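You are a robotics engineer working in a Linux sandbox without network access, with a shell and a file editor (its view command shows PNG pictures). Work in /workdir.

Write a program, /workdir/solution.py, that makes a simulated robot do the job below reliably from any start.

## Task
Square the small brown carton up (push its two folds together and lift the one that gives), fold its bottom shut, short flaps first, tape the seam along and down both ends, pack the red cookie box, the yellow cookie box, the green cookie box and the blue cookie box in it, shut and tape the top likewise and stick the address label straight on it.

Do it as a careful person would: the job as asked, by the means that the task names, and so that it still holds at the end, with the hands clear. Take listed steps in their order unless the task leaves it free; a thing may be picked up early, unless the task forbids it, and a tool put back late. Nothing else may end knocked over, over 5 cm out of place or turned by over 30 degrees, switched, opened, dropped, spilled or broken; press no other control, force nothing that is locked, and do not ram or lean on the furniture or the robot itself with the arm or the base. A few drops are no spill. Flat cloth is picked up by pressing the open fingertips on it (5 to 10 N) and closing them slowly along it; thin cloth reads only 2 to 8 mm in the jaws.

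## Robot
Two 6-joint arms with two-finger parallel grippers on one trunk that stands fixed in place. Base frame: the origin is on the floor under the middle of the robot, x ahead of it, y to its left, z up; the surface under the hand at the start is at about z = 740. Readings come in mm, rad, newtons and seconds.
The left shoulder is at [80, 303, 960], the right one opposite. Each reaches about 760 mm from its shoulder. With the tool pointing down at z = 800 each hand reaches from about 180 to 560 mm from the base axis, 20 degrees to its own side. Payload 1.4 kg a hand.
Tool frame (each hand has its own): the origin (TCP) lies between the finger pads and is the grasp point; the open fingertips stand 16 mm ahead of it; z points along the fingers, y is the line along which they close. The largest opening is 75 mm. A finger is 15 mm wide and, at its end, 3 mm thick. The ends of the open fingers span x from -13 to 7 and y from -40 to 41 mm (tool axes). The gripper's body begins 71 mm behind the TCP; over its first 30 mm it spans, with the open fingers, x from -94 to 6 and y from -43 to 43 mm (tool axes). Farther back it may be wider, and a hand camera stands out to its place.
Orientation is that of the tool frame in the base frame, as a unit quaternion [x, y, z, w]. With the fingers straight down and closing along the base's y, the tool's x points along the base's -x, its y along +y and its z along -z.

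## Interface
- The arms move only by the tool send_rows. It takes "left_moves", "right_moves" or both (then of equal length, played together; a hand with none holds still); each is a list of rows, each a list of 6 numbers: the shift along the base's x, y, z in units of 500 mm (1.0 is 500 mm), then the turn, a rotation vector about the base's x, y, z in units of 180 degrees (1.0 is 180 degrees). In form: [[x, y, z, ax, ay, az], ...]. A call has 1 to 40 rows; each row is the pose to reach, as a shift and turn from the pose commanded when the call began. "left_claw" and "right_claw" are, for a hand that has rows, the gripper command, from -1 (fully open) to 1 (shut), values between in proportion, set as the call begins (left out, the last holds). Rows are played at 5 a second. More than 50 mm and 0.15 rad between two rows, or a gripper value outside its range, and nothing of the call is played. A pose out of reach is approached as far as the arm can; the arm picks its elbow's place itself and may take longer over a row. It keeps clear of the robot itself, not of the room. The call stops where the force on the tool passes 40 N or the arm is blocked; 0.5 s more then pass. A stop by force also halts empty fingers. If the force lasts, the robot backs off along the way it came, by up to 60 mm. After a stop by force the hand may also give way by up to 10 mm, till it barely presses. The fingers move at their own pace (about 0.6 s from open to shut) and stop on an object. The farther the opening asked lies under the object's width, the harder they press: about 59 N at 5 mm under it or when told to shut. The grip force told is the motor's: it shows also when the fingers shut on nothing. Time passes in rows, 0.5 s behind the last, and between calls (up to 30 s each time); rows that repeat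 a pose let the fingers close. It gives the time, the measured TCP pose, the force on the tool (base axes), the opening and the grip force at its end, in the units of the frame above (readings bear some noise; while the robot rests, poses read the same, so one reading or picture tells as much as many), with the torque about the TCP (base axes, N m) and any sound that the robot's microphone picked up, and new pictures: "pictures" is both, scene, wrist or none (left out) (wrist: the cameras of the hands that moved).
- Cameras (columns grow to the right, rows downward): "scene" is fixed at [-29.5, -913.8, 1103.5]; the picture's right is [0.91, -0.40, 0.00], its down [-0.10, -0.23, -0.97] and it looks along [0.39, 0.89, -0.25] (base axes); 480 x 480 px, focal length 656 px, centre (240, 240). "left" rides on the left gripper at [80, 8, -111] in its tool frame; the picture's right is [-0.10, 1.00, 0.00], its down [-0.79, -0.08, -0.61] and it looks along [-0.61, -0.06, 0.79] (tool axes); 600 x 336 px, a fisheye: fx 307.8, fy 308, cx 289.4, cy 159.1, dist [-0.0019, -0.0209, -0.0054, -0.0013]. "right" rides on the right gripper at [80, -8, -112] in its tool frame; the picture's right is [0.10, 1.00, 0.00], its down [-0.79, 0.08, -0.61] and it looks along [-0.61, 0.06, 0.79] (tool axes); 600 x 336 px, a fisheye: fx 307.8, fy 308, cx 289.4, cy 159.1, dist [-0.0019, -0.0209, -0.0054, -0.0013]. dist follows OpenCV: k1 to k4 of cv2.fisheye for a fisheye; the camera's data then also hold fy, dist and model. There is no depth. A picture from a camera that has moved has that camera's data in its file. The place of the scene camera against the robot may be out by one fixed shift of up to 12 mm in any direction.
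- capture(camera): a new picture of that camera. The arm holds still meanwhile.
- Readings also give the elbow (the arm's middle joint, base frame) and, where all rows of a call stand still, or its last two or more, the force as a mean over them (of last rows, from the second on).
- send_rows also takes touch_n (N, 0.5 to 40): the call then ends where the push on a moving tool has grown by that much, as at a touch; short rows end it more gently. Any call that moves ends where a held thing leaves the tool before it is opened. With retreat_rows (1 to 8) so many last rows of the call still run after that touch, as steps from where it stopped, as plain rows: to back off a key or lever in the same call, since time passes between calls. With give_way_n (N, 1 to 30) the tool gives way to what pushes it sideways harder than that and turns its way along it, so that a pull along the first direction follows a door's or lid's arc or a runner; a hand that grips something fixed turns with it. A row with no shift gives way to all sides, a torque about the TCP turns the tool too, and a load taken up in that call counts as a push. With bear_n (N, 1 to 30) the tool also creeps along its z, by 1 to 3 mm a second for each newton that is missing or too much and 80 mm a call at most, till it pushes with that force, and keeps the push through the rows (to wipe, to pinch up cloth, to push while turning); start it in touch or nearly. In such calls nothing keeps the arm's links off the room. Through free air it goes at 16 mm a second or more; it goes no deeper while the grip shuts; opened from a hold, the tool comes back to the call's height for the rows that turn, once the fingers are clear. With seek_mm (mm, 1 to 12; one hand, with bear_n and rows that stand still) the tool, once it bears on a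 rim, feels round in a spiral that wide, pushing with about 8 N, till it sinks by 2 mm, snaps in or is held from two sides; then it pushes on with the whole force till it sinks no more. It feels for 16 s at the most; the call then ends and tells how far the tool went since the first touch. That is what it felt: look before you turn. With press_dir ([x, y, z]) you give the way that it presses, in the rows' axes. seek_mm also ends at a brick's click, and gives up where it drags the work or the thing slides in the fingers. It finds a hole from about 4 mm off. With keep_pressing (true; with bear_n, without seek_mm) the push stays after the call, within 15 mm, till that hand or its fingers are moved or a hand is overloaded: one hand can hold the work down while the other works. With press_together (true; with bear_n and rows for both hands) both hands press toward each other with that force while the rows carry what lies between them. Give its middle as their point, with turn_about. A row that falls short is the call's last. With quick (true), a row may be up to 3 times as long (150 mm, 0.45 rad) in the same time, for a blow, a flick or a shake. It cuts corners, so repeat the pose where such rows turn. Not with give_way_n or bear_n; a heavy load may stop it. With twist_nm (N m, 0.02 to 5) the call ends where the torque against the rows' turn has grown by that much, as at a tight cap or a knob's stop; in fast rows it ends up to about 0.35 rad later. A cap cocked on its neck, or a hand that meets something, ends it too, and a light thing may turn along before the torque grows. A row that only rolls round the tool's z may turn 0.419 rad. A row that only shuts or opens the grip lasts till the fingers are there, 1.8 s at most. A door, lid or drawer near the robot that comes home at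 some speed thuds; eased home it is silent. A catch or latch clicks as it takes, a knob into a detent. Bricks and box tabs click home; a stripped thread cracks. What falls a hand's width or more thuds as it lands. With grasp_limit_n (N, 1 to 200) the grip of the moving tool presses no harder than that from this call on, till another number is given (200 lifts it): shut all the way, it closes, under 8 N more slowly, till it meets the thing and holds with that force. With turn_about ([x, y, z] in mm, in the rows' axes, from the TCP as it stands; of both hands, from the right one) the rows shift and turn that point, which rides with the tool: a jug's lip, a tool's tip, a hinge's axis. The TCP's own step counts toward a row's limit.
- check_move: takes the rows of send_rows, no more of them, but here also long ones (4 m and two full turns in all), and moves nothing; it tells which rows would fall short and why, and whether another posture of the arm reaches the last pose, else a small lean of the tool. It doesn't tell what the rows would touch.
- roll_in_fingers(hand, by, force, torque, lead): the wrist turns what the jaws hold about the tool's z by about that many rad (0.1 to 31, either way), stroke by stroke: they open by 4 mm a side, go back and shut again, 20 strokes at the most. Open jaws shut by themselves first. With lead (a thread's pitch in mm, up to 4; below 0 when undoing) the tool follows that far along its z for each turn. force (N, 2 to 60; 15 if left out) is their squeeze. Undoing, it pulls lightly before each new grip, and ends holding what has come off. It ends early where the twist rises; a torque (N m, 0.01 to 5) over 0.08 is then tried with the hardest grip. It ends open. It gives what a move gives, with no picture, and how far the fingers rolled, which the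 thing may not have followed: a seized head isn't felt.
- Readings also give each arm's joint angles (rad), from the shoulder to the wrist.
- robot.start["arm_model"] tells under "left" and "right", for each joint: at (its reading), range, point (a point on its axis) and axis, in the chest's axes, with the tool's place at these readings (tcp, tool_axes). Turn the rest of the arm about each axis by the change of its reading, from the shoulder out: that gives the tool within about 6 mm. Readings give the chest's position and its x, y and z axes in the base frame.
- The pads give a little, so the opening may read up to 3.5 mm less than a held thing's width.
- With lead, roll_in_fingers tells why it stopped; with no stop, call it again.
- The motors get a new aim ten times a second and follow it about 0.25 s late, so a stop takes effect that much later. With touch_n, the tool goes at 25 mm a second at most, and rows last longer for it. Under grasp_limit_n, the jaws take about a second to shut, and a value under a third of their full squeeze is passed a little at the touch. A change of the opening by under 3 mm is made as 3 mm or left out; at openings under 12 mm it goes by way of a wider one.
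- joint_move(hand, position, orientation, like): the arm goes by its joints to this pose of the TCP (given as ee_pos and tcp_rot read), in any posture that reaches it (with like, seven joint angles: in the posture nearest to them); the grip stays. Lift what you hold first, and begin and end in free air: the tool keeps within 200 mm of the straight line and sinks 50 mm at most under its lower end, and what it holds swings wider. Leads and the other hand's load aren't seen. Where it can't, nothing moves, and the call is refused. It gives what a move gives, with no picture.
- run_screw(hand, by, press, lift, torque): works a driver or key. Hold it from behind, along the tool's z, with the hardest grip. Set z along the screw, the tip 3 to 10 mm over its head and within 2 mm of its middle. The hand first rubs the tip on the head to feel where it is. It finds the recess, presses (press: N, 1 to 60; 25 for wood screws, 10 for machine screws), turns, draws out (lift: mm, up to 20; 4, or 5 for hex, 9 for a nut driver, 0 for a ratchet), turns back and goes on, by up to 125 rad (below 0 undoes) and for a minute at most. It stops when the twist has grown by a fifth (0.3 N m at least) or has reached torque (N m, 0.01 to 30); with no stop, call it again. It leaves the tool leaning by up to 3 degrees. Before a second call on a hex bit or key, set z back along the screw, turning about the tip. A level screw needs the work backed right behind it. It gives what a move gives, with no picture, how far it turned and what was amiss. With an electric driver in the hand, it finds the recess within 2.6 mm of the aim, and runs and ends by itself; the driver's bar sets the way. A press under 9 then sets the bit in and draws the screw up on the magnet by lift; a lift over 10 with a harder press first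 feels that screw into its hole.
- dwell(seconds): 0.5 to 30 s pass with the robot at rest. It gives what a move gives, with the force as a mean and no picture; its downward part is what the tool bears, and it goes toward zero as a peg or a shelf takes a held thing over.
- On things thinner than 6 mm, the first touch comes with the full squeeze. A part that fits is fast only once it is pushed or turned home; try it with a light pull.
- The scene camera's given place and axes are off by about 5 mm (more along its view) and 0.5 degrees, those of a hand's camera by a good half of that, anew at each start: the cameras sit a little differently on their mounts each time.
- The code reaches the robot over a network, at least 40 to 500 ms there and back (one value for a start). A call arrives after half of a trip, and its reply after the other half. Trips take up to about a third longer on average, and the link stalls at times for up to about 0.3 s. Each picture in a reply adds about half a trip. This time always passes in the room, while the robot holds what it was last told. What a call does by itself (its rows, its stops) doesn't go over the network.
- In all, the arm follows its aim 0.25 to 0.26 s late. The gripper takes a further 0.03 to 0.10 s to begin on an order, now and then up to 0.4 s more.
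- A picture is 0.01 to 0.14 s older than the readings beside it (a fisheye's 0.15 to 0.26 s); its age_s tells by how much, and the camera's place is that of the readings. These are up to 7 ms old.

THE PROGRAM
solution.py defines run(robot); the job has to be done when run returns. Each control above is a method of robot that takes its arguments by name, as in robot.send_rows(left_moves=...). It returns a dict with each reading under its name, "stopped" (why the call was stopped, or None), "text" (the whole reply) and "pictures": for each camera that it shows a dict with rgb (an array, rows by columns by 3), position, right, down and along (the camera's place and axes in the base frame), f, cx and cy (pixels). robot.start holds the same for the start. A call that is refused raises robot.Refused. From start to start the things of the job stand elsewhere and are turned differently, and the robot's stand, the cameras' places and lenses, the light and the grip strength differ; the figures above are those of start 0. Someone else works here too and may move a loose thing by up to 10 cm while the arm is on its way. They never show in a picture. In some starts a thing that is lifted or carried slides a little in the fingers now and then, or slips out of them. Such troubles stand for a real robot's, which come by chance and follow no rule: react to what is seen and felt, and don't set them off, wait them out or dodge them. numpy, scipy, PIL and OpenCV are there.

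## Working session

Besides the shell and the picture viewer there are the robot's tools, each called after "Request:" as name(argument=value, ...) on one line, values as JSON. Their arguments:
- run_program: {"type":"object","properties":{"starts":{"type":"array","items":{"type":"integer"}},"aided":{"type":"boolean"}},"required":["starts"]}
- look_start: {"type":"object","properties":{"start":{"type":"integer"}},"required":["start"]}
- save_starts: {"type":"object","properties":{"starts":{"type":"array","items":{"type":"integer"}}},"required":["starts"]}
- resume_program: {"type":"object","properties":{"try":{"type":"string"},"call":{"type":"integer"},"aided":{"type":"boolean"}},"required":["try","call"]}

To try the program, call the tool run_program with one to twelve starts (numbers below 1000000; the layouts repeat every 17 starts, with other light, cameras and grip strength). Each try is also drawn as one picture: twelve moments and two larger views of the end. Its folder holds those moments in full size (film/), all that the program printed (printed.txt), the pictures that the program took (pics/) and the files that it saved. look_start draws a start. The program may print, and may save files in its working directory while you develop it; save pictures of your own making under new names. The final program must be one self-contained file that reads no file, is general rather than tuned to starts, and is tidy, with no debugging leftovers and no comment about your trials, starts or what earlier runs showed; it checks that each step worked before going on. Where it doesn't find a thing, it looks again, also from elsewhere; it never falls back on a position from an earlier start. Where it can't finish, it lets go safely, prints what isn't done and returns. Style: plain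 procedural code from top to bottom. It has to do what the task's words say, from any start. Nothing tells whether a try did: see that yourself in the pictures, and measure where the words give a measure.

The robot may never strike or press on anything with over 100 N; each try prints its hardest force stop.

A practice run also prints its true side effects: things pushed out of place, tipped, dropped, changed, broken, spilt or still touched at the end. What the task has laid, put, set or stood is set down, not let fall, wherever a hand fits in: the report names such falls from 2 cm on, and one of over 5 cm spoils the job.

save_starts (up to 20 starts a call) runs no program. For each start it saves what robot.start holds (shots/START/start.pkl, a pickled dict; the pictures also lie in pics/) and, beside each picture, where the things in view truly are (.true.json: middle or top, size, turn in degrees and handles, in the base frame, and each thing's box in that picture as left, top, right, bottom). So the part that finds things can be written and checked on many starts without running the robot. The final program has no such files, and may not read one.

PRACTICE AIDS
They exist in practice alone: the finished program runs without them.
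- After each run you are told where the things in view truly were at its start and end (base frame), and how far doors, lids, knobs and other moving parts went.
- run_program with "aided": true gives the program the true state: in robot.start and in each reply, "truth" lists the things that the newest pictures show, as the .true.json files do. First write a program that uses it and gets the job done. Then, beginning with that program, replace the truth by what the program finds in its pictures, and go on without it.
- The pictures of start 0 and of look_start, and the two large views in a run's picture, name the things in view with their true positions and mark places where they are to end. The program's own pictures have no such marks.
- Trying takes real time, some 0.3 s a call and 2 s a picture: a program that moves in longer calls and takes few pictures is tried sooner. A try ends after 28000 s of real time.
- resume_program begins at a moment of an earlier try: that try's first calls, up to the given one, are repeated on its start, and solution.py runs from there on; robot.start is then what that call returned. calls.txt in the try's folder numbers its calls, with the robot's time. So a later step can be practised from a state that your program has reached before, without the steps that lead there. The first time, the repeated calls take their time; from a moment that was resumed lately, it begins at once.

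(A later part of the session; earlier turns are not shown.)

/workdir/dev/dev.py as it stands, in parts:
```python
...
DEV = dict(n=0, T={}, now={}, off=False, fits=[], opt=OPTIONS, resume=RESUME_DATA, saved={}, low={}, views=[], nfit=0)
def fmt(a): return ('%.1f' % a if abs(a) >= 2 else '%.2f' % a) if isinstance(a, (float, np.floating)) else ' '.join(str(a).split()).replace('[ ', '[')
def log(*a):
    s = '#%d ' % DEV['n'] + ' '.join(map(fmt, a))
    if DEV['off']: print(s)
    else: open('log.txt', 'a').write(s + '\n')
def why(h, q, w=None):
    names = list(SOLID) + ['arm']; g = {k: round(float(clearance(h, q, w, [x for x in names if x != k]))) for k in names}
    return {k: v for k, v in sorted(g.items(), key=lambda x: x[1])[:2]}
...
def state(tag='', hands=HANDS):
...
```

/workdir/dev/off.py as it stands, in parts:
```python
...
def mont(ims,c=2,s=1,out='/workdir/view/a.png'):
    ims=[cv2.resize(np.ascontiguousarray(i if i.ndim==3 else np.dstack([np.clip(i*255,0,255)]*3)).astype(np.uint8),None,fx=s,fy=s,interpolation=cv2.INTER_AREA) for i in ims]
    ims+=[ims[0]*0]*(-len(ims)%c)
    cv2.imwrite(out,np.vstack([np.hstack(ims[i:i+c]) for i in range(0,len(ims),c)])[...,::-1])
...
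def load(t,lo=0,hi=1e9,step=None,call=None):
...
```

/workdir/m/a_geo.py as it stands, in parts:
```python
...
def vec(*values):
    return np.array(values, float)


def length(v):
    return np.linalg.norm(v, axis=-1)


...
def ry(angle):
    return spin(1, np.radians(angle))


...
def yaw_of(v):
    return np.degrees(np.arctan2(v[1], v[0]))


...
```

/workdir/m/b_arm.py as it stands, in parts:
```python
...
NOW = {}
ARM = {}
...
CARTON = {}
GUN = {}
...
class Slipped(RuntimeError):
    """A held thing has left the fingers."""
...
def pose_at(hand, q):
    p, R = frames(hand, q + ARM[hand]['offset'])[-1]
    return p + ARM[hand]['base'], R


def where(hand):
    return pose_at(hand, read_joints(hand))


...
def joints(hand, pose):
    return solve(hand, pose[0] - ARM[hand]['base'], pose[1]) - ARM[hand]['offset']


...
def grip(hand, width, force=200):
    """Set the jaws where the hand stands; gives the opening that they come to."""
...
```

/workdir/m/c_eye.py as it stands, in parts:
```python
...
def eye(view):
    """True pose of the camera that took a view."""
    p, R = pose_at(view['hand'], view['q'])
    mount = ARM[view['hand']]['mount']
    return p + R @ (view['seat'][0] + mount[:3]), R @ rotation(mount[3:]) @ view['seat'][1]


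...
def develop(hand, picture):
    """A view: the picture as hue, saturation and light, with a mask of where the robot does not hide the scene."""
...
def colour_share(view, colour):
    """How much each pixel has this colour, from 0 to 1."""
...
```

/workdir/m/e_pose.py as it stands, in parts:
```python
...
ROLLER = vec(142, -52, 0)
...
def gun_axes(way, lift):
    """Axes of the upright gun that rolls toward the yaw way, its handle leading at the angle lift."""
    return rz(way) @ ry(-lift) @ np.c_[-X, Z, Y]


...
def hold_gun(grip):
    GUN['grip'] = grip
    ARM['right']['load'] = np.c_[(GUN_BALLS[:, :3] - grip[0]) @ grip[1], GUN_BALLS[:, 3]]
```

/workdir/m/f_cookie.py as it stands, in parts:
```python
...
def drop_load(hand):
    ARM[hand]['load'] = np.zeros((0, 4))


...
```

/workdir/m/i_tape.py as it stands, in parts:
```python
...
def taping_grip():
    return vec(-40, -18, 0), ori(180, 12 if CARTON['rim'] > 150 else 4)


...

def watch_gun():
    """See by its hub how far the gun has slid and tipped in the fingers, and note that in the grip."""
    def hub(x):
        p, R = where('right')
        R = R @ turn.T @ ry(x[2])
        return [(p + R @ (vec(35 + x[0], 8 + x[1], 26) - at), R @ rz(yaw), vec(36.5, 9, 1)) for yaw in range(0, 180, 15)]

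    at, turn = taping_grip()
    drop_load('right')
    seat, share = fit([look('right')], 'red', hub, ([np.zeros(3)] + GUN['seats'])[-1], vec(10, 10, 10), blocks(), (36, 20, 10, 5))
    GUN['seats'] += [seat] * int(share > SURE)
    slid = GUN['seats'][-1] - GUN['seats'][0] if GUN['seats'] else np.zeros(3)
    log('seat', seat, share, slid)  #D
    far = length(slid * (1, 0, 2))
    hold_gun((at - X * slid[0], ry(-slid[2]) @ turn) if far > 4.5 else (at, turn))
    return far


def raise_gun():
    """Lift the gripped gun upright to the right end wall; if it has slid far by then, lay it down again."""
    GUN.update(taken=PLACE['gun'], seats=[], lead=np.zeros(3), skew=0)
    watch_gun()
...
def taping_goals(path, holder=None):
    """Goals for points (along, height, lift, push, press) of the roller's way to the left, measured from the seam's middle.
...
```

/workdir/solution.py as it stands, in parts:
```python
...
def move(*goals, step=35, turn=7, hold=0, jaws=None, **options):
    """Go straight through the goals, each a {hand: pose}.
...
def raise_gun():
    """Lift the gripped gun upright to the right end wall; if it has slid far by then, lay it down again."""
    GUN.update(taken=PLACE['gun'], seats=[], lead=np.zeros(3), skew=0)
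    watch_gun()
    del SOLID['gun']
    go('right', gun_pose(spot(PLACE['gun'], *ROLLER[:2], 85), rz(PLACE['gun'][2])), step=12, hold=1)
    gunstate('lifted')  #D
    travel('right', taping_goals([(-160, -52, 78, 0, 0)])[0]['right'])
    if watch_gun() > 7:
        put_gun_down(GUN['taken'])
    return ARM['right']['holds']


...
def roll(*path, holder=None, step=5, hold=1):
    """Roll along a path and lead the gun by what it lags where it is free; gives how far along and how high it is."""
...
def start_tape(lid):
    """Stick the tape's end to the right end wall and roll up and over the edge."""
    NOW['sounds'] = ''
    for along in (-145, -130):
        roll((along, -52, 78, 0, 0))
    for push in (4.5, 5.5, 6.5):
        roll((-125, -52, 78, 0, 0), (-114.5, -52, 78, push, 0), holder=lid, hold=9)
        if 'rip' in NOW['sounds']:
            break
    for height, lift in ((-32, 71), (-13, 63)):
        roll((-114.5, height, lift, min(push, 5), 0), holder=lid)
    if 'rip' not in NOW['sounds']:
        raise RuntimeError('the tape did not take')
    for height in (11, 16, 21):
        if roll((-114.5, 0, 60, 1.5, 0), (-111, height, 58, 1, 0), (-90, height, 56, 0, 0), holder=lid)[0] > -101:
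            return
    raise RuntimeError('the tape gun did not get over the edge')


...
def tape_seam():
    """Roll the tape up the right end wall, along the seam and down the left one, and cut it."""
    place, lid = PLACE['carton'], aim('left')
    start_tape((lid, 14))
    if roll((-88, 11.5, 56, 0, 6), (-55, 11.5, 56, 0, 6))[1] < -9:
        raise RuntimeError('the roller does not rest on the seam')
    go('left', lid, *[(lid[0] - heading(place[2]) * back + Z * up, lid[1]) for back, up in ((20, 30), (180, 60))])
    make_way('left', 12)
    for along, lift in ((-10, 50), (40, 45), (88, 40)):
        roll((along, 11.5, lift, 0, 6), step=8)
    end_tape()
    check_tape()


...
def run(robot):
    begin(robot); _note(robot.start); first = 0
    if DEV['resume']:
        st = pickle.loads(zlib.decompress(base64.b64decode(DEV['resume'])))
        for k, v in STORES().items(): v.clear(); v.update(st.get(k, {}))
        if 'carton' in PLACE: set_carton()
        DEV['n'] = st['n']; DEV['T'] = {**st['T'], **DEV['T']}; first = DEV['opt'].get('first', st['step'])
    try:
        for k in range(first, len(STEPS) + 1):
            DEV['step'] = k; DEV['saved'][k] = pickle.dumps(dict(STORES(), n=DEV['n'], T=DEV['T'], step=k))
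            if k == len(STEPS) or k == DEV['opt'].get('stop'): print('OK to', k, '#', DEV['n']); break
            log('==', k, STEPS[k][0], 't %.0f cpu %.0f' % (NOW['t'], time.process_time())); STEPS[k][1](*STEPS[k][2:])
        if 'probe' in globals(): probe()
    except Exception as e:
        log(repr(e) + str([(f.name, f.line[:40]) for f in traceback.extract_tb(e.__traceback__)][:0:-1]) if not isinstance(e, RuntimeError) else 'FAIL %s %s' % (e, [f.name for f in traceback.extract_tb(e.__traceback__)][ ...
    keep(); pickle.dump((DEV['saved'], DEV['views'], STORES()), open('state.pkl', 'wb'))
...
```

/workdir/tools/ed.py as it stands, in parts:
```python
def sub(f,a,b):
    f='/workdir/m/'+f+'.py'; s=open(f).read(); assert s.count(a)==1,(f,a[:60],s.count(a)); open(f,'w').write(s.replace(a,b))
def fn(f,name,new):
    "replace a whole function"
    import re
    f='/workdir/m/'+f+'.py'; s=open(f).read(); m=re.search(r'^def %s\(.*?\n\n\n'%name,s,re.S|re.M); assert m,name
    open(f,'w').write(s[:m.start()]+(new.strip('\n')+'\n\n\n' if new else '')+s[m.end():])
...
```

```bash
cd /workdir; wc -l runs/125_start10/calls.txt; grep -n 'TABLE =\|STIFFNESS =\|FRICTION =' m/*.py; grep -n "'rim'\] =\|rim=" m/*.py; cat > /tmp/a.py <<'E'
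exec(open('/workdir/dev/off.py').read())
V=load('125_start10',205,461,call=429)
for press in (0,6):
    g=taping_goals([(-55,11.5,56,0,press)])[0]['right']; p,R=pose_at('right',joints('right',g)+g[2])
    print(p+R@((ROLLER-GUN['grip'][0])@GUN['grip'][1]))
last=None
for v in V:
    T=v['T']; t=T['gun']
    if t['tilt']<45 or v['hand']!='right': continue
    c=vec(*t['centre']); d=vec(*t['handles'][0])-c; w=d*(1,1,0)/length(d[:2]); e=np.degrees(np.arctan2(d[2],length(d[:2])))+10.95
    r=c+gun_axes(yaw_of(w),e)@ROLLER
    m,y=(vec(*T['c left wall']['centre'])+vec(*T['c right wall']['centre']))/2,0
    top=max(T[k]['centre'][2] for k in T if 'flap' in k)
    print(v['n'],(r-vec(*m[:2],top)).round(),'e%.0f'%e,top,end=' | ')
    if v['n']%3==0: print()
print(); print({k:T[k] for k in ('c inside','c left wall') }); print([T[k] for k in T if 'flap' in k][0])
E
W=420 tools/o
```

```text
461 runs/125_start10/calls.txt
m/a_geo.py:18:TABLE = 740.
m/a_geo.py:131:STIFFNESS = vec(80, 80, 80, 10, 10, 10) * 1000
m/a_geo.py:132:FRICTION = np.radians([.25, .6, .55, .4, .45, .35])
m/g_open.py:134:    CARTON.update(rim=175, folds=[0, 0, 0, 0])
m/j_pack.py:39:    CARTON.update(rim=103, folds=[0, 0, 0, 0])
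[424.3 -57.4 877.7]
[412.8 -63.9 851. ]
208 [  -4. -157.  -40.] e78 917.0 | 210 [  -2. -141.  -39.] e79 917.0 | 
212 [  -4. -129.  -43.] e78 917.0 | 214 [  -2. -114.  -42.] e79 917.0 | 216 [  -2. -112.  -25.] e72 917.0 | 
218 [  -2. -112.   -6.] e64 917.0 | 220 [  0. -88.  19.] e56 917.0 | 222 [  2. -60.  12.] e55 915.0 | 
226 [ 7. -8. 12.] e49 915.0 | 228 [10. 44. 11.] e46 915.0 | 
230 [12. 94. 10.] e41 915.0 | 232 [ 16. 122.  -4.] e37 915.0 | 234 [ 11. 120. -10.] e31 915.0 | 
239 [  8. 117. -17.] e29 915.0 | 241 [  7. 116. -27.] e29 915.0 | 243 [  7. 115. -47.] e28 915.0 | 
245 [  6. 117. -56.] e39 915.0 | 247 [  6. 117. -53.] e45 915.0 | 249 [  6. 120. -52.] e50 915.0 | 
251 [  7. 133. -42.] e43 915.0 | 255 [  -5. -119.   68.] e62 915.0 | 
415 [  11. -157.  -37.] e78 843.0 | 417 [  10. -145.  -37.] e78 843.0 | 
419 [   7. -131.  -40.] e78 843.0 | 421 [   6. -114.  -40.] e78 843.0 | 423 [   5. -113.  -21.] e71 843.0 | 
425 [   8. -113.   -5.] e63 843.0 | 427 [  7. -93.  19.] e55 843.0 | 429 [  3. -61.  12.] e55 841.0 | 
433 [ 6. -8. 12.] e50 841.0 | 435 [ 7. 41. 11.] e46 841.0 | 
437 [ 5. 86. 11.] e40 841.0 | 439 [  2. 120.  -4.] e37 841.0 | 441 [  1. 118.  -6.] e30 841.0 | 
446 [  1. 117. -11.] e30 841.0 | 448 [ -0. 116. -26.] e29 841.0 | 450 [  2. 117. -47.] e28 841.0 | 
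452 [ -1. 117. -54.] e39 841.0 | 454 [ -1. 130. -43.] e43 841.0 | 458 [  11. -125.   64.] e61 841.0 | 
{'c inside': {'name': 'small brown carton inside', 'top': [405.0, -14.0, 747.0], 'size': [188.0, 138.0], 'yaw': -87.0}, 'c left wall': {'name': 'small brown carton left wall', 'centre': [399.0, 85.0, 791.0], 'moves': 'turns', 'axis': [0.0, 0.0, -1.0], 'pivot': [325.0, 76.0, 791.0], 'now': 88.1, 'shut_open': [90.0, 0.0]}}
{'name': 'small brown carton back top flap', 'centre': [367.0, -22.0, 841.0], 'handles': [[396.0, -20.0, 841.0]], 'moves': 'turns', 'axis': [-0.06, 1.0, 0.0], 'pivot': [329.0, -24.0, 841.0], 'now': 90.3, 'shut_open': [90.0, 0.0]}
```

```bash
cd /workdir; cat m/c_eye.py | sed -n 1,215p
```

```text
# ---------------------------------------------------------------- seeing

# Hue, half its range and least saturation, in the plane of log(red / green) and log(green / blue).
TINTS = {'brown': (62, 35, .2), 'red': (0, 32, .33), 'yellow': (85, 16, .48), 'green': (135, 37, .24),
         'blue': (225, 40, .22)}


def ramp(x):
    return np.clip(.5 + x, 0, 1).astype(np.float32)


def project(view, points):
    """Pixels of points given in the camera's axes; far outside the picture for those it cannot see."""
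    r = np.hypot(points[..., 0], points[..., 1]) + 1e-9
    angle = np.arctan2(r, points[..., 2])
    bent = np.where(angle < 1.3, angle * np.polyval(np.r_[view['dist'][::-1], 1], angle ** 2), 9) / r
    return points[..., :2] * bent[..., None] * (view['f'], view['fy']) + (view['cx'] - .5, view['cy'] - .5)


def eye(view):
    """True pose of the camera that took a view."""
    p, R = pose_at(view['hand'], view['q'])
    mount = ARM[view['hand']]['mount']
    return p + R @ (view['seat'][0] + mount[:3]), R @ rotation(mount[3:]) @ view['seat'][1]


def pixels(view, points):
    p, R = eye(view)
    return project(view, (points - p) @ R)


def sample(plane, at):
    return map_coordinates(plane, [at[..., 1], at[..., 0]], order=1)


def develop(hand, picture):
    """A view: the picture as hue, saturation and light, with a mask of where the robot does not hide the scene."""
    q = read_joints(hand)
    p, R = frames(hand, q)[-1]
    seat = (picture['position'] - p) @ R, R.T @ axes(vec(*picture['along']), vec(*picture['right']))
    view = dict(picture, hand=hand, q=q, seat=seat)
    rgb = cv2.GaussianBlur(picture['rgb'].astype(np.float32), (0, 0), .7)
    hidden = (cv2.blur(rgb.max(2), (5, 5)) < 14).astype(np.uint8)
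    plate = np.array([(x, y, z) for x in (-75, 7) for y in (-43, 43) for z in (-70, -88)])
    for corners in (finger_points(opening(hand), 1), finger_points(opening(hand), -1), plate):
        lines = np.linspace(corners[:, None], corners[None], 5).reshape(-1, 3)
        at = project(view, (lines - seat[0]) @ seat[1])
        cv2.fillConvexPoly(hidden, cv2.convexHull(at.astype(np.int32)), 1)
    p, R = eye(view)
    for ball in np.concatenate(body(OTHER[hand], read_joints(OTHER[hand])) + (carried(where(hand), ARM[hand]['load']),)):
        centre = (ball[:3] - p) @ R
        cv2.circle(hidden, project(view, centre).astype(int).tolist(), int(view['f'] * (ball[3] + 6) / length(centre)), 1, -1)
    view['open'] = 1 - cv2.dilate(hidden, np.ones((15, 15), np.uint8)).astype(np.float32)
    tint = -np.diff(np.log(rgb + 4), axis=2)
    dull = (length(tint) < .35) & (view['open'] > 0)
    light = np.log(rgb.mean(2) + 4)
    cast, level = (.7 * np.median(tint[dull], 0), np.percentile(light[dull], 60)) if dull.sum() > 3000 else (0, 4.8)
    return dict(view, hue=yaw_of((tint - cast).T).T, saturation=length(tint - cast), light=light - level)


def colour_share(view, colour):
    """How much each pixel has this colour, from 0 to 1."""
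    if colour == 'grey':
        return ramp((.22 - view['saturation']) / .2)
    if colour == 'pale':
        return ramp((view['light'] + .2) / .5)
    middle, width, least = TINTS[colour]
    return ramp((width - np.abs(wrap(view['hue'] - middle))) / 6) * ramp((view['saturation'] - least) / .2)


def look(hand):
    NOW['view'] = develop(hand, ask('capture', camera=hand)['pictures'][hand])
    return NOW['view']


def viewpoints(hand, target, wish, spread, room=30):
    """Joint angles, well clear of everything, that put the camera near the point wish with the target in sight."""
    dice = np.random.default_rng(0)
    found = []
    for at in wish + dice.normal(0, spread, (500, 3)) * dice.uniform(.2, 1, (500, 1)):
        ray = ry(-dice.uniform(18, 27)) @ rx(dice.uniform(-18, 18))
        R = axes(target - at, dice.normal(size=3)) @ ray.T
        q = joints(hand, (at - R @ vec(80, 0, -112), R))
        if np.minimum(q - LOW, HIGH - q).min() > .1:
            found.append(np.r_[q, length(at - wish)])
    found = np.array(found).reshape(-1, 7)
    found = found[clearance(hand, found[:, :6], 75) > room]
    return found[:, :6], found[:, 6]


def look_from(hand, target, offset, spread=60):
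    """Views of the target from about this offset: one, or none if the arm cannot get there."""
    qs, miss = viewpoints(hand, target, target + offset, spread)
    cost = miss + 25 * length(qs - read_joints(hand))
    for q in qs[np.argsort(cost)[:3]]:
        if route(hand, joints(hand, aim(hand)), q, 75, 12):
            travel(hand, pose_at(hand, q), jaw=None if ARM[hand]['holds'] else 75, hold=1)
            return [look(hand)]
    return []


def first_hit(origin, points, boxes):
    """For the rays from origin through the points: the first box met (-1 for none), and how far along (1 = the point)."""
    reach = np.full((len(boxes) + 1, len(points)), 1e9)
    for k, (centre, R, half) in enumerate(boxes):
        start, step = (origin - centre) @ R, (points - origin) @ R + 1e-9
        a, b = (-half - start) / step, (half - start) / step
        near, far = np.minimum(a, b).max(1), np.maximum(a, b).min(1)
        reach[k + 1] = np.where((near < far) & (near > 0), near, np.inf)
    return reach.argmin(0) - 1, reach.min(0)


def edge_marks(boxes):
    """Points every 7 mm along the edges of boxes: box number, place in the box and the edge's axis."""
    marks = []
    for k, (_, _, half) in enumerate(boxes):
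        for axis in np.flatnonzero(half > 8):
            for s in np.linspace(-1, 1, int(half[axis] / 3.5) + 2)[1:-1]:
                marks += [(k, *np.roll((s, a, b), axis), axis) for a in (-1, 1) for b in (-1, 1)]
    return np.array(marks)


def mark_points(boxes, marks):
    centre, R, half = (np.array(part)[marks[:, 0].astype(int)] for part in zip(*boxes))
    along = R[np.arange(len(R)), :, marks[:, 4].astype(int)]
    return centre + np.einsum('nij,nj->ni', R, marks[:, 1:4] * half), along


def find_outline(view, colour, boxes, others, marks, search):
    """Pair the marks on the boxes' outline with the nearby edge of that colour in the view.

    Gives the marks that found an edge, its pixels, its normals, and how many marks were in sight.
    """
    p, _ = eye(view)
    points, along = mark_points(boxes, marks)
    aside = unit(np.cross(along, points - p)) * .4
    hits = [first_hit(p, points + s * aside, boxes + others)[0] for s in (1, -1)]
    plus, minus = [(hit >= 0) & (hit < len(boxes)) for hit in hits]
    at = pixels(view, points)
    keep = (plus != minus) & (sample(view['open'], at) > .99)
    marks, points, along, aside, at = (v[keep] for v in (marks, points, along, aside * np.where(plus, -1, 1)[:, None], at))
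    normal = unit(pixels(view, points + along) - at) @ [[0, 1], [-1, 0]]
    normal *= np.sign(((pixels(view, points + aside) - at) * normal).sum(1))[:, None]
    steps = np.arange(-search - 3, search + 3.1, .5)
    line = at[:, None] + normal[:, None] * steps[:, None]
    share, seen = sample(colour_share(view, colour), line), sample(view['open'], line) > .99
    drop = (share[:, :-12] + share[:, 3:-9] - share[:, 9:-3] - share[:, 12:]) / 2 * seen[:, :-12] * seen[:, 12:]
    steps = steps[6:-6]
    best = (drop * (1 - .3 * np.abs(steps) / search)).argmax(1)
    peak = drop[np.arange(len(drop)), best]
    weight = np.maximum(drop - .6 * peak[:, None], 0) * (np.abs(steps - steps[best, None]) < 3) + 1e-9
    edge = at + normal * (weight @ steps / weight.sum(1))[:, None]
    good = peak > .5
    return marks[good], edge[good], normal[good], len(good)


def fit(views, colour, shape, start, spread, cover, searches=(22, 12, 6, 4)):
    """Fit the numbers x of shape(x), a list of boxes, to the outline of a colour in the views.

    cover(x) lists the boxes that may hide them. Gives x and the share of the outline in sight
    that was found where it should be.
    """
    x = start = vec(*start)
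    marks = edge_marks(shape(x))
    for search in searches:
        boxes = shape(x)
        found = [find_outline(view, colour, boxes, cover(x), marks, search) for view in views]

        def misses(x):
            boxes = shape(x)
            return np.concatenate([((pixels(view, mark_points(boxes, m)[0]) - edge) * normal).sum(1)
                                   for view, (m, edge, normal, _) in zip(views, found)])

        def cost(x):
            miss = misses(x)
            return np.r_[miss / (1 + (6 * miss / search) ** 2) ** .35, 4 * (x - start) / spread]

        x = least_squares(cost, x, x_scale=spread, max_nfev=6).x
    show_fit(views, shape(x), found)  #D
    return x, (np.abs(misses(x)) < search / 2).sum() / max(sum(f[3] for f in found), 20)


def locate(views, pattern, centre, radius, yaws):
    """Best place for a pattern, and its score from -1 to 1.

    Each part of the pattern is (colour, height, weight, along, across, length, width): a patch that has
    the colour or, with a negative weight, lacks it.
    """
    cell = 4
    half = int(max(np.hypot(abs(u) + a / 2, abs(n) + b / 2) for *_, u, n, a, b in pattern) / cell) + 2
    steps = np.arange(-radius // cell - half, radius // cell + half + 1) * cell
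    grid = np.stack(np.meshgrid(centre[0] + steps, centre[1] + steps, [TABLE], indexing='ij'), -1)[:, :, 0]
    sums = {part[:2]: 0 for part in pattern}
    for view in views:
        ray = eye(view)[0] - grid
        nearness = (300 ** 2 * ray[..., 2] / length(ray) ** 3).astype(np.float32) ** 2
        at = {height: pixels(view, grid + Z * height).astype(np.float32) for height in {part[1] for part in pattern}}
        for colour, height in sums:
            share, seen = (cv2.remap(plane, at[height], None, cv2.INTER_LINEAR) for plane in (colour_share(view, colour), view['open']))
            sums[colour, height] += np.array([(2 * share - 1) * seen, seen]) * nearness
    votes = {key: total / (weight + .003) for key, (total, weight) in sums.items()}
    best = (None, -2)
    for yaw in yaws:
        kernels = {key: np.zeros((2 * half + 1,) * 2, np.float32) for key in votes}
        for colour, height, weight, u, n, a, b in pattern:
            patch = np.stack(np.mgrid[u - a / 2 + 1:u + a / 2:2, n - b / 2 + 1:n + b / 2:2], -1).reshape(-1, 2)
            index = np.round(patch @ rz(yaw)[:2, :2].T / cell).astype(int) + half
            np.add.at(kernels[colour, height], tuple(index.T), weight / len(patch))
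        score = sum(cv2.matchTemplate(votes[key], kernels[key], cv2.TM_CCORR) for key in votes)
        i, j = np.unravel_index(score.argmax(), score.shape)
        if score[i, j] > best[1]:
            best = vec(*grid[i + half, j + half, :2], yaw), score[i, j]
    return best[0], best[1] / sum(abs(part[2]) for part in pattern)
```

View /workdir/view/a.png

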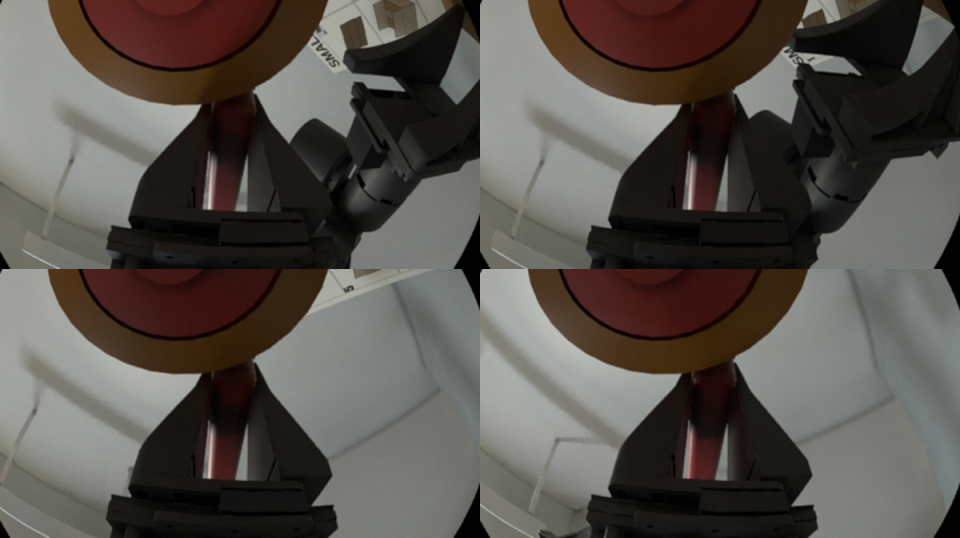

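```bash
cd /workdir; cat > /tmp/a.py <<'E'
exec(open('/workdir/dev/off.py').read())
V=load('125_start10',405,441,call=429)
ims=[]
for v in V:
    if v['n'] not in (411,412,413,429): continue
    ARM['right']['load']=np.zeros((0,4))
saved,raw,st=pickle.load(open('/workdir/runs/125_start10/state.pkl','rb'))
for n,h,p,now,T in raw:
    if n in (411,412,429,222):
        NOW.update(now); CARTON['rim']=175 if n<300 else 103
        look=lambda h,p=p: develop(h,dict(p,rgb=cv2.imdecode(p['rgb'],1)))
        GUN['seats']=[]; watch_gun(); ims+=DEV['fits']; drop_load('right'); v=look('right'); ims.append(colour_share(v,'red'))
        print(n,v['hue'][50,240],v['hue'][110,240],v['saturation'][50,240])
mont([i[:170] for i in ims],2,1)
E
tools/o
```

```text
#0 seat [-0.3 0.2 3.3] 0.75 [0. 0. 0.]
222 1.7373607 61.67049 0.9036403
#0 seat [1.4 -0.6 1.2] 0.25 [0. 0. 0.]
412 3.3906076 65.87158 0.9590902
#0 seat [0.3 -0.8 0.9] 0.25 [0. 0. 0.]
429 7.469958 65.082695 1.1593742
```

View /workdir/view/a.png

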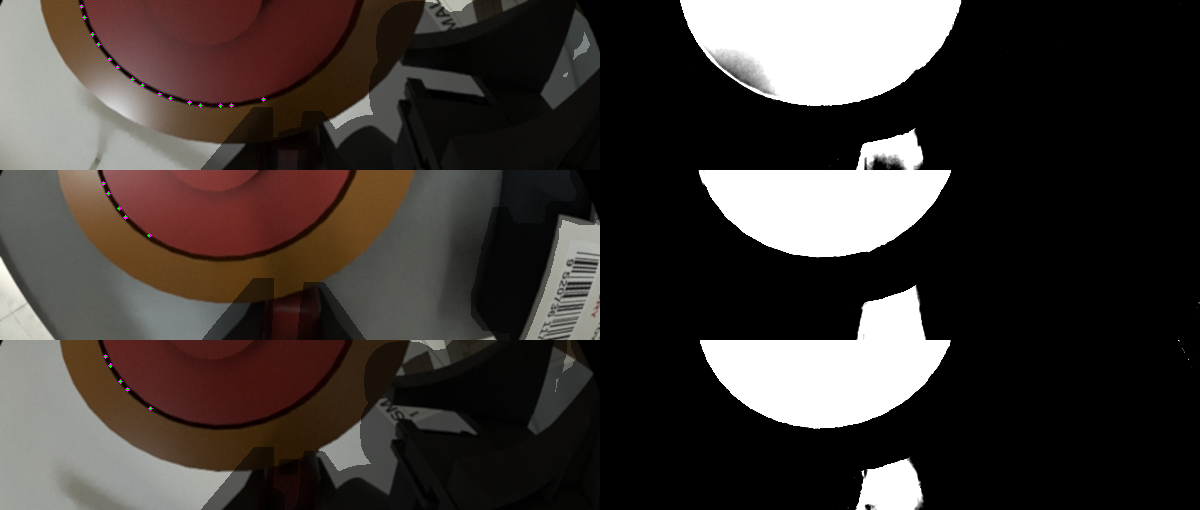

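```bash
cd /workdir; cat tools/ed.py; cat > /tmp/e.py <<'E'
exec(open('tools/ed.py').read())
fn('i_tape','watch_gun','''def watch_gun():
    """See by its red hub how far the gun has slid and tipped in the fingers, and note that in the grip."""
    def misses(x):
        G = R @ turn.T @ ry(x[2])
        start, ways = (eye(view)[0] - p) @ G + at - (35 + x[0], 8 + x[1], 26), rays(view, edge[edge[:, 1] > 2]) @ G
        return np.r_[3 * (length(start - ways * start[2] / ways[:, 2:]) - 36.5), x / 10]

    drop_load('right')
    view, (p, R), (at, turn) = look('right'), where('right'), taping_grip()
    blobs = cv2.findContours((colour_share(view, 'red') > .5).astype(np.uint8), cv2.RETR_EXTERNAL, cv2.CHAIN_APPROX_NONE)[0]
    if max(map(cv2.contourArea, blobs), default=0) < 4000:
        raise Slipped('the tape gun slipped from the hand')
    edge = cv2.convexHull(max(blobs, key=cv2.contourArea))[:, 0]
    seat = least_squares(misses, np.zeros(3), loss='cauchy')
    GUN['seats'] += [seat.x] * int(np.median(np.abs(seat.fun)) < 1)
    slid = GUN['seats'][-1] - GUN['seats'][0] if GUN['seats'] else np.zeros(3)
    log('seat', seat.x, np.median(np.abs(seat.fun)), slid)  #D
    far = length(slid * (1, 0, 2))
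    hold_gun((at - X * slid[0], ry(-slid[2]) @ turn) if far > 3 else (at, turn))
    return far
''')
sub('c_eye','def sample(plane, at):','''def rays(view, at):
    """Directions in which these pixels look."""
    flat = (at + .5 - (view['cx'], view['cy'])) / (view['f'], view['fy'])
    flat = cv2.fisheye.undistortPoints(flat[None], np.eye(3), vec(*view['dist']))[0]
    return np.c_[flat, np.ones(len(flat))] @ eye(view)[1].T


def sample(plane, at):''')
E
python3 /tmp/e.py; cat > /tmp/a.py <<'E'
exec(open('/workdir/dev/off.py').read())
V=load('125_start10',405,406,call=429)
saved,raw,st=pickle.load(open('/workdir/runs/125_start10/state.pkl','rb'))
GUN['seats']=[]
log=lambda *a: print(n,fmt(a[1]),fmt(a[2]),end=' | ')
for n,h,p,now,T in raw:
    if h=='right' and 17<now['right_opening']<27:
        NOW.update(now); CARTON['rim']=175 if n<300 else 103
        look=lambda h,p=p: develop(h,dict(p,rgb=cv2.imdecode(p['rgb'],1)))
        watch_gun()
E
W=2000 tools/o
```

```text
def sub(f,a,b):
    f='/workdir/m/'+f+'.py'; s=open(f).read(); assert s.count(a)==1,(f,a[:60],s.count(a)); open(f,'w').write(s.replace(a,b))
def fn(f,name,new):
    "replace a whole function"
    import re
    f='/workdir/m/'+f+'.py'; s=open(f).read(); m=re.search(r'^def %s\(.*?\n\n\n'%name,s,re.S|re.M); assert m,name
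    open(f,'w').write(s[:m.start()]+(new.strip('\n')+'\n\n\n' if new else '')+s[m.end():])
def add(f,new): open('/workdir/m/'+f+'.py','a').write(new.strip('\n')+'\n\n\n')
205 [0.7 0.1 2.3] 0.17 | 208 [-0.1 -0.5 2.2] 0.11 | 210 [-0.1 -0.2 2.3] 0.16 | 212 [0.2 -0.5 2.1] 0.11 | 214 [-0.2 0. 2.1] 0.17 | 216 [-0.2 0.5 2.1] 0.20 | 218 [0. 0.6 2.3] 0.15 | 220 [0.4 0.5 2.1] 0.19 | 222 [0.1 -0.1 2.1] 0.13 | 226 [-0.6 0.5 2.1] 0.21 | 228 [-0.3 0.6 2. ] 0.17 | 230 [-0.2 0.9 2.6] 0.32 | 232 [-0. 0.7 2.6] 0.27 | 234 [-0. 0.6 2.2] 0.23 | 239 [0.8 0.1 2. ] 0.09 | 241 [1. 0.2 2.2] 0.09 | 243 [0.7 -0.5 2.1] 0.11 | 245 [1.1 -0.5 1.7] 0.11 | 247 [0.6 -0.3 2. ] 0.11 | 249 [1. -0.2 2.2] 0.11 | 251 [0.5 -0.4 1.9] 0.10 | 255 [0.2 -0.4 2.3] 0.18 | 412 [1. -0.2 0.9] 0.37 | 415 [0.1 -0.3 1.3] 0.12 | 417 [-0.4 -0.2 1.6] 0.13 | 419 [-0.3 -0.1 1.6] 0.11 | 421 [-0.2 0.5 1.7] 0.16 | 423 [-0.6 0.8 1.8] 0.15 | 425 [0.3 0.3 1.4] 0.12 | 427 [-0.5 0.7 1.7] 0.09 | 429 [-0.1 0.2 1.2] 0.11 | 433 [0.7 0.7 1.5] 0.13 | 435 [0.1 0.2 1.6] 0.09 | 437 [0. 0.1 1.5] 0.13 | 439 [0.1 1. 1.6] 0.11 | 441 [-0. 0.5 1.9] 0.15 | 446 [0.5 0.1 1.6] 0.15 | 448 [0.7 0. 1.3] 0.18 | 450 [-0. 0.5 1.2] 0.10 | 452 [-0.2 0.4 1.7] 0.13 | 454 [0. 0.6 1.6] 0.13 | 458 [0.9 0. 1.4] 0.09 | 
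```

```bash
cd /workdir; cat > /tmp/e.py <<'E'
exec(open('tools/ed.py').read())
sub('j_pack','rim=103','rim=101')
sub('i_tape','[(-160, -52, 78, 0, 0)]','[(-160, -60, 78, 0, 0)]')
sub('i_tape','roll((along, -52, 78, 0, 0))','roll((along, -60, 78, 0, 0))')
sub('i_tape','roll((-125, -52, 78, 0, 0), (-114.5, -52, 78, push, 0)','roll((-125, -60, 78, 0, 0), (-114.5, -60, 78, push, 0)')
sub('i_tape','((-32, 71), (-13, 63))','((-37, 72), (-15, 63))')
sub('i_tape','for height in (11, 16, 21):','for height in (9, 14, 19):')
sub('i_tape','''    if roll((-88, 11.5, 56, 0, 6), (-55, 11.5, 56, 0, 6))[1] < -9:''','''    move(*taping_goals([(-90, 11.5, 56, 0, 7.5)]), hold=3)
    if roll((-55, 11.5, 56, 0, 7.5))[1] < -9:''')
sub('i_tape','roll((along, 11.5, lift, 0, 6), step=8)','roll((along, 11.5, lift, 0, 7.5), step=8)')
E
python3 /tmp/e.py; cat tools/mk.py | head -40; cat > dev/p.py <<'E'
E
python3 tools/mk.py try=125_start10 call=415 stop=13; sed -i "s/        if 'carton' in PLACE: set_carton()\$/        CARTON['rim'] = 101; set_carton()/" solution.py; grep -n "CARTON\['rim'\] = 101" solution.py
```

```text
# mk.py [try=090_start0 step=3] [stop=5] [probe=file] | final
import sys,glob,pickle,zlib,base64
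o=dict(a.split('=') for a in sys.argv[1:] if '=' in a)
src=''.join(open(f).read() for f in sorted(glob.glob('/workdir/m/*.py')))
if 'final' in sys.argv:
    src=''.join(l for l in src.splitlines(True) if not l.rstrip().endswith('#D')).rstrip()+'\n'
else:
    res='None'
    if 'try' in o:
        b=pickle.load(open(f"/workdir/runs/{o['try']}/state.pkl",'rb'))[0]; b=b[int(o['step'])] if 'step' in o else zlib.decompress(b[-1-int(o['call'])])
        res=repr(base64.b64encode(zlib.compress(b)).decode()); print('resume',o['try'],'call',pickle.loads(b)['n'])
    src+=open('/workdir/dev/dev.py').read().replace('RESUME_DATA',res).replace('OPTIONS',repr({k:int(v) for k,v in o.items() if k in ('stop','first')}))
    if 'probe' in o: src+=open('/workdir/dev/'+o['probe']+'.py').read()
compile(src,'solution.py','exec'); open('/workdir/solution.py','w').write(src)
resume 125_start10 call 415
1989:        CARTON['rim'] = 101; set_carton()
```

Request:
resume_program(try="125_start10", call=415, aided=true)

```text
start 10: the program ran to its end; ended at 908 s after 47 calls; force stops 0; side effects: tape gun is still touched; picture: runs/126_start10/film.png
truly, at the start (base frame, mm): small brown carton middle [260.0, 84.0, 741.0], turned -86.0 degrees; red cookie box middle [291.0, 331.0, 759.0], turned -126.0 degrees; small brown carton inside top [216.0, 81.0, 818.0], turned -86.0 degrees; yellow cookie box middle [413.0, 270.0, 759.0], turned 12.0 degrees; green cookie box middle [478.0, 423.0, 759.0], turned 8.0 degrees; blue cookie box middle [320.0, 503.0, 759.0], turned -155.0 degrees; address label middle [465.0, -407.0, 815.0], turned -97.0 degrees; small brown carton back wall middle [271.0, -65.0, 750.0], turned to 178.0 degrees (shut 90.0, open 0.0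); small brown carton left wall middle [259.0, 110.0, 748.0], turned to 2.0 degrees (shut 90.0, open 0.0); small brown carton back top flap middle [359.0, -59.0, 750.0], turned to 0.0 degrees (shut 90.0, open 0.0); small brown carton back bottom flap middle [183.0, -71.0, 750.0], turned to 0.0 degrees (shut 90.0, open 0.0); small brown carton front top flap middle [348.0, 91.0, 741.0], turned to 0.0 degrees (shut 90.0, open 0.0); small brown carton left top flap middle [343.0, 116.0, 748.0], turned to 0.0 degrees (shut 90.0, open 0.0); small brown carton front bottom flap middle [173.0, 78.0, 741.0], turned to 0.0 degrees (shut 90.0, open 0.0); small brown carton left bottom flap middle [174.0, 103.0, 748.0], turned to 0.0 degrees (shut 90.0, open 0.0); red tape gun middle [339.0, -252.0, 769.0], turned 4.0 degrees
truly, at the end (base frame, mm): small brown carton middle [482.0, -10.0, 791.0], turned -87.0 degrees; address label middle [465.0, -407.0, 815.0], turned -97.0 degrees; red tape gun middle [413.0, -121.0, 1053.0], turned -83.0 degrees; small brown carton right top flap middle [408.0, -81.0, 838.0], turned to 90.0 degrees (shut 90.0, open 0.0); small brown carton back top flap middle [367.0, -22.0, 841.0], turned to 90.3 degrees (shut 90.0, open 0.0); small brown carton front top flap middle [444.0, -12.0, 841.0], turned to 90.2 degrees (shut 90.0, open 0.0); small brown carton left top flap middle [403.0, 46.0, 838.0], turned to 90.0 degrees (shut 90.0, open 0.0); small brown carton right wall middle [411.0, -119.0, 791.0], turned to 88.1 degrees (shut 90.0, open 0.0); small brown carton back wall middle [329.0, -24.0, 791.0], turned to 91.9 degrees (shut 90.0, open 0.0); small brown carton left wall middle [400.0, 84.0, 791.0], turned to 88.1 degrees (shut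 90.0, open 0.0); carton leaflet middle [635.0, -11.0, 873.0], turned -84.0 degrees; label feeder middle [491.0, -410.0, 777.0], turned -97.0 degrees
truly, parts that move: small brown carton back wall turns from 90 (shut) to 0 (open) degrees: 178 at the start, 91.9 to 178 on the way, 91.9 at the end; small brown carton left wall turns from 90 (shut) to 0 (open) degrees: 2 at the start, 2 to 88.1 on the way, 88.1 at the end; small brown carton back top flap turns from 90 (shut) to 0 (open) degrees: 0 at the start, -1.6 to 90.3 on the way, 90.3 at the end; small brown carton back bottom flap turns from 90 (shut) to 0 (open) degrees: 0 at the start, 0 to 90.1 on the way, 90 at the end; small brown carton front top flap turns from 90 (shut) to 0 (open) degrees: 0 at the start, -4.9 to 90.2 on the way, 90.2 at the end; small brown carton left top flap turns from 90 (shut) to 0 (open) degrees: 0 at the start, 0 to 134.3 on the way, 90 at the end; small brown carton front bottom flap turns from 90 (shut) to 0 (open) degrees: 0 at the start, 0 to 90.3 on the way, 90 at the end; small brown carton left bottom flap turns from 90 (shut) to 0 (open) degrees: 0 at the start, 0 to 90 on the way, 89.7 at the end
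OK to 13 # 462
```

```bash
cd /workdir; grep -v seat runs/126_start10/log.txt | cut -c1-110 | tr '\n' ';' | cut -c1-2600; echo; cat tools/end; tools/end 126_start10
```

```text
#415 == 12 taping the top t 831 cpu 1;#417 (-145, -60, 78, 0, 0) rol [-147 -2 -58] e78 ln-0 y0 g [-8 1 -2] F [0 -3 -3] c [405 -18] -87 Ft87;#419 (-130, -60, 78, 0, 0) rol [-132 -3 -58] e78 ln-0 y-0 g [-7 1 -2] F [-1 -1 -3] c [405 -18] -87 Ft87;#420 !  heard: rip, snap, rip;#421 (-114.5, -60, 78, 4.5, 0) rol [-110 3 -65] e78 ln1 y2 g [-7 3 -1] F [0 -5 -4] c [405 -17] -87;#422 !  heard: snap, rip;#423 (-114.5, -37, 72, 4.5, 0) rol [-110 -7 -32] e73 ln-1 y1 g [-6 3 -1] F [1 -5 -6] c [405 -17] -87;#424 !  heard: rip;#425 (-114.5, -15, 63, 4.5, 0) rol [-112 -3 -14] e64 ln-1 y1 g [-6 4 -1] F [-1 -6 -4] c [405 -17] -87;#427 (-90, 9, 56, 0, 0) rol [-90 0 9] e57 ln-1 y0 g [-6 2 -2] F [-1 -1 -4] c [405 -17] -87;#428 !  heard: rip;#429 !  heard: rip;#430 (-55, 11.5, 56, 0, 7.5) rol [-68 7 2] e55 ln1 y-1 g [-5 4 -3] F [0 -2 2] c [405 -17] -87;#433 !  heard: rip, rip;#434 (-10, 11.5, 50, 0, 7.5) rol [-12 -1 2] e49 ln1 y-1 g [-5 4 -3] F [0 -2 2] c [405 -17] -87;#435 !  heard: rip, rip;#436 (40, 11.5, 45, 0, 7.5) rol [41 -4 3] e45 ln0 y-0 g [-4 2 -3] F [-1 -2 2] c [405 -17] -87;#437 !  heard: rip, rip;#438 (88, 11.5, 40, 0, 7.5) rol [87 -1 4] e41 ln0 y-0 g [-3 1 -4] F [-1 -3 2] c [405 -17] -87;#440 (118, -16, 37, 0, 0) rol [119 -3 -11] e38 ln-0 y0 g [-2 0 -5] F [0 -3 -3] c [405 -17] -87;#440 plans [(13, 0), (11, -2), (10, 0), (9, -2), (8, 0)];#442 (118, -16, 30, 0, 0) rol [116 0 -17] e31 ln-0 y0 g [-2 -1 -5] F [0 -4 -3] c [405 -17] -87;#444 ? every row is in reach;#446 !  heard: rip;#447 (114.5, -16, 30, -4, 0) rol [110 0 -20] e29 ln0 y0 g [-5 -2 -1] F [0 7 -4] c [405 -17] -87;#448 !  heard: rip;#449 (114.5, -35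, 29, -4, 0) rol [110 -1 -30] e29 ln-0 y-0 g [-5 -1 -1] F [-2 2 -2] c [405 -17] -87;#450 !  heard: rip;#451 (114.5, -54, 28, -4, 0) rol [110 0 -54] e28 ln-0 y-0 g [-5 0 -3] F [-1 0 -3] c [405 -17] -87;#452 !  heard: snap, rip;#453 (114.5, -54, 40, -4, 0) rol [111 -2 -61] e39 ln0 y1 g [-4 -2 -3] F [0 6 -5] c [405 -17] -87;#455 (130, -54, 42, 0, 0) rol [131 -1 -49] e43 ln-0 y-0 g [-2 0 -4] F [-1 -5 -4] c [405 -17] -87;#458 !  heard: snap;#459 (-130, 55, 60, 0, 0) rol [-133 -4 54] e61 ln-1 y-0 g [-7 1 0] F [1 1 -4] c [406 -18] -87;#461 carton [404.8 -21.1 -86.2 1.5] 0.94 miss [-0.7 -3.6 0.7];#461 tape 0.80 0.42;

#!/usr/bin/env python3
# end TRY...: last scene picture, zoomed
import sys,glob,cv2,numpy as np
ims=[cv2.resize(cv2.imread(sorted(glob.glob(f'/workdir/runs/{t}/film/*'))[-1])[150:400,180:480],None,fx=2,fy=2,interpolation=cv2.INTER_CUBIC) for t in sys.argv[1:]]
c=min(len(ims),3); ims+=[ims[0]*0]*(-len(ims)%c)
im=np.vstack([np.hstack(ims[i:i+c]) for i in range(0,len(ims),c)]); s=min(1,1400/im.shape[1])
cv2.imwrite('/workdir/view/a.png',cv2.resize((255*(im/255.)**.7).astype(np.uint8),None,fx=s,fy=s,interpolation=cv2.INTER_AREA))
```

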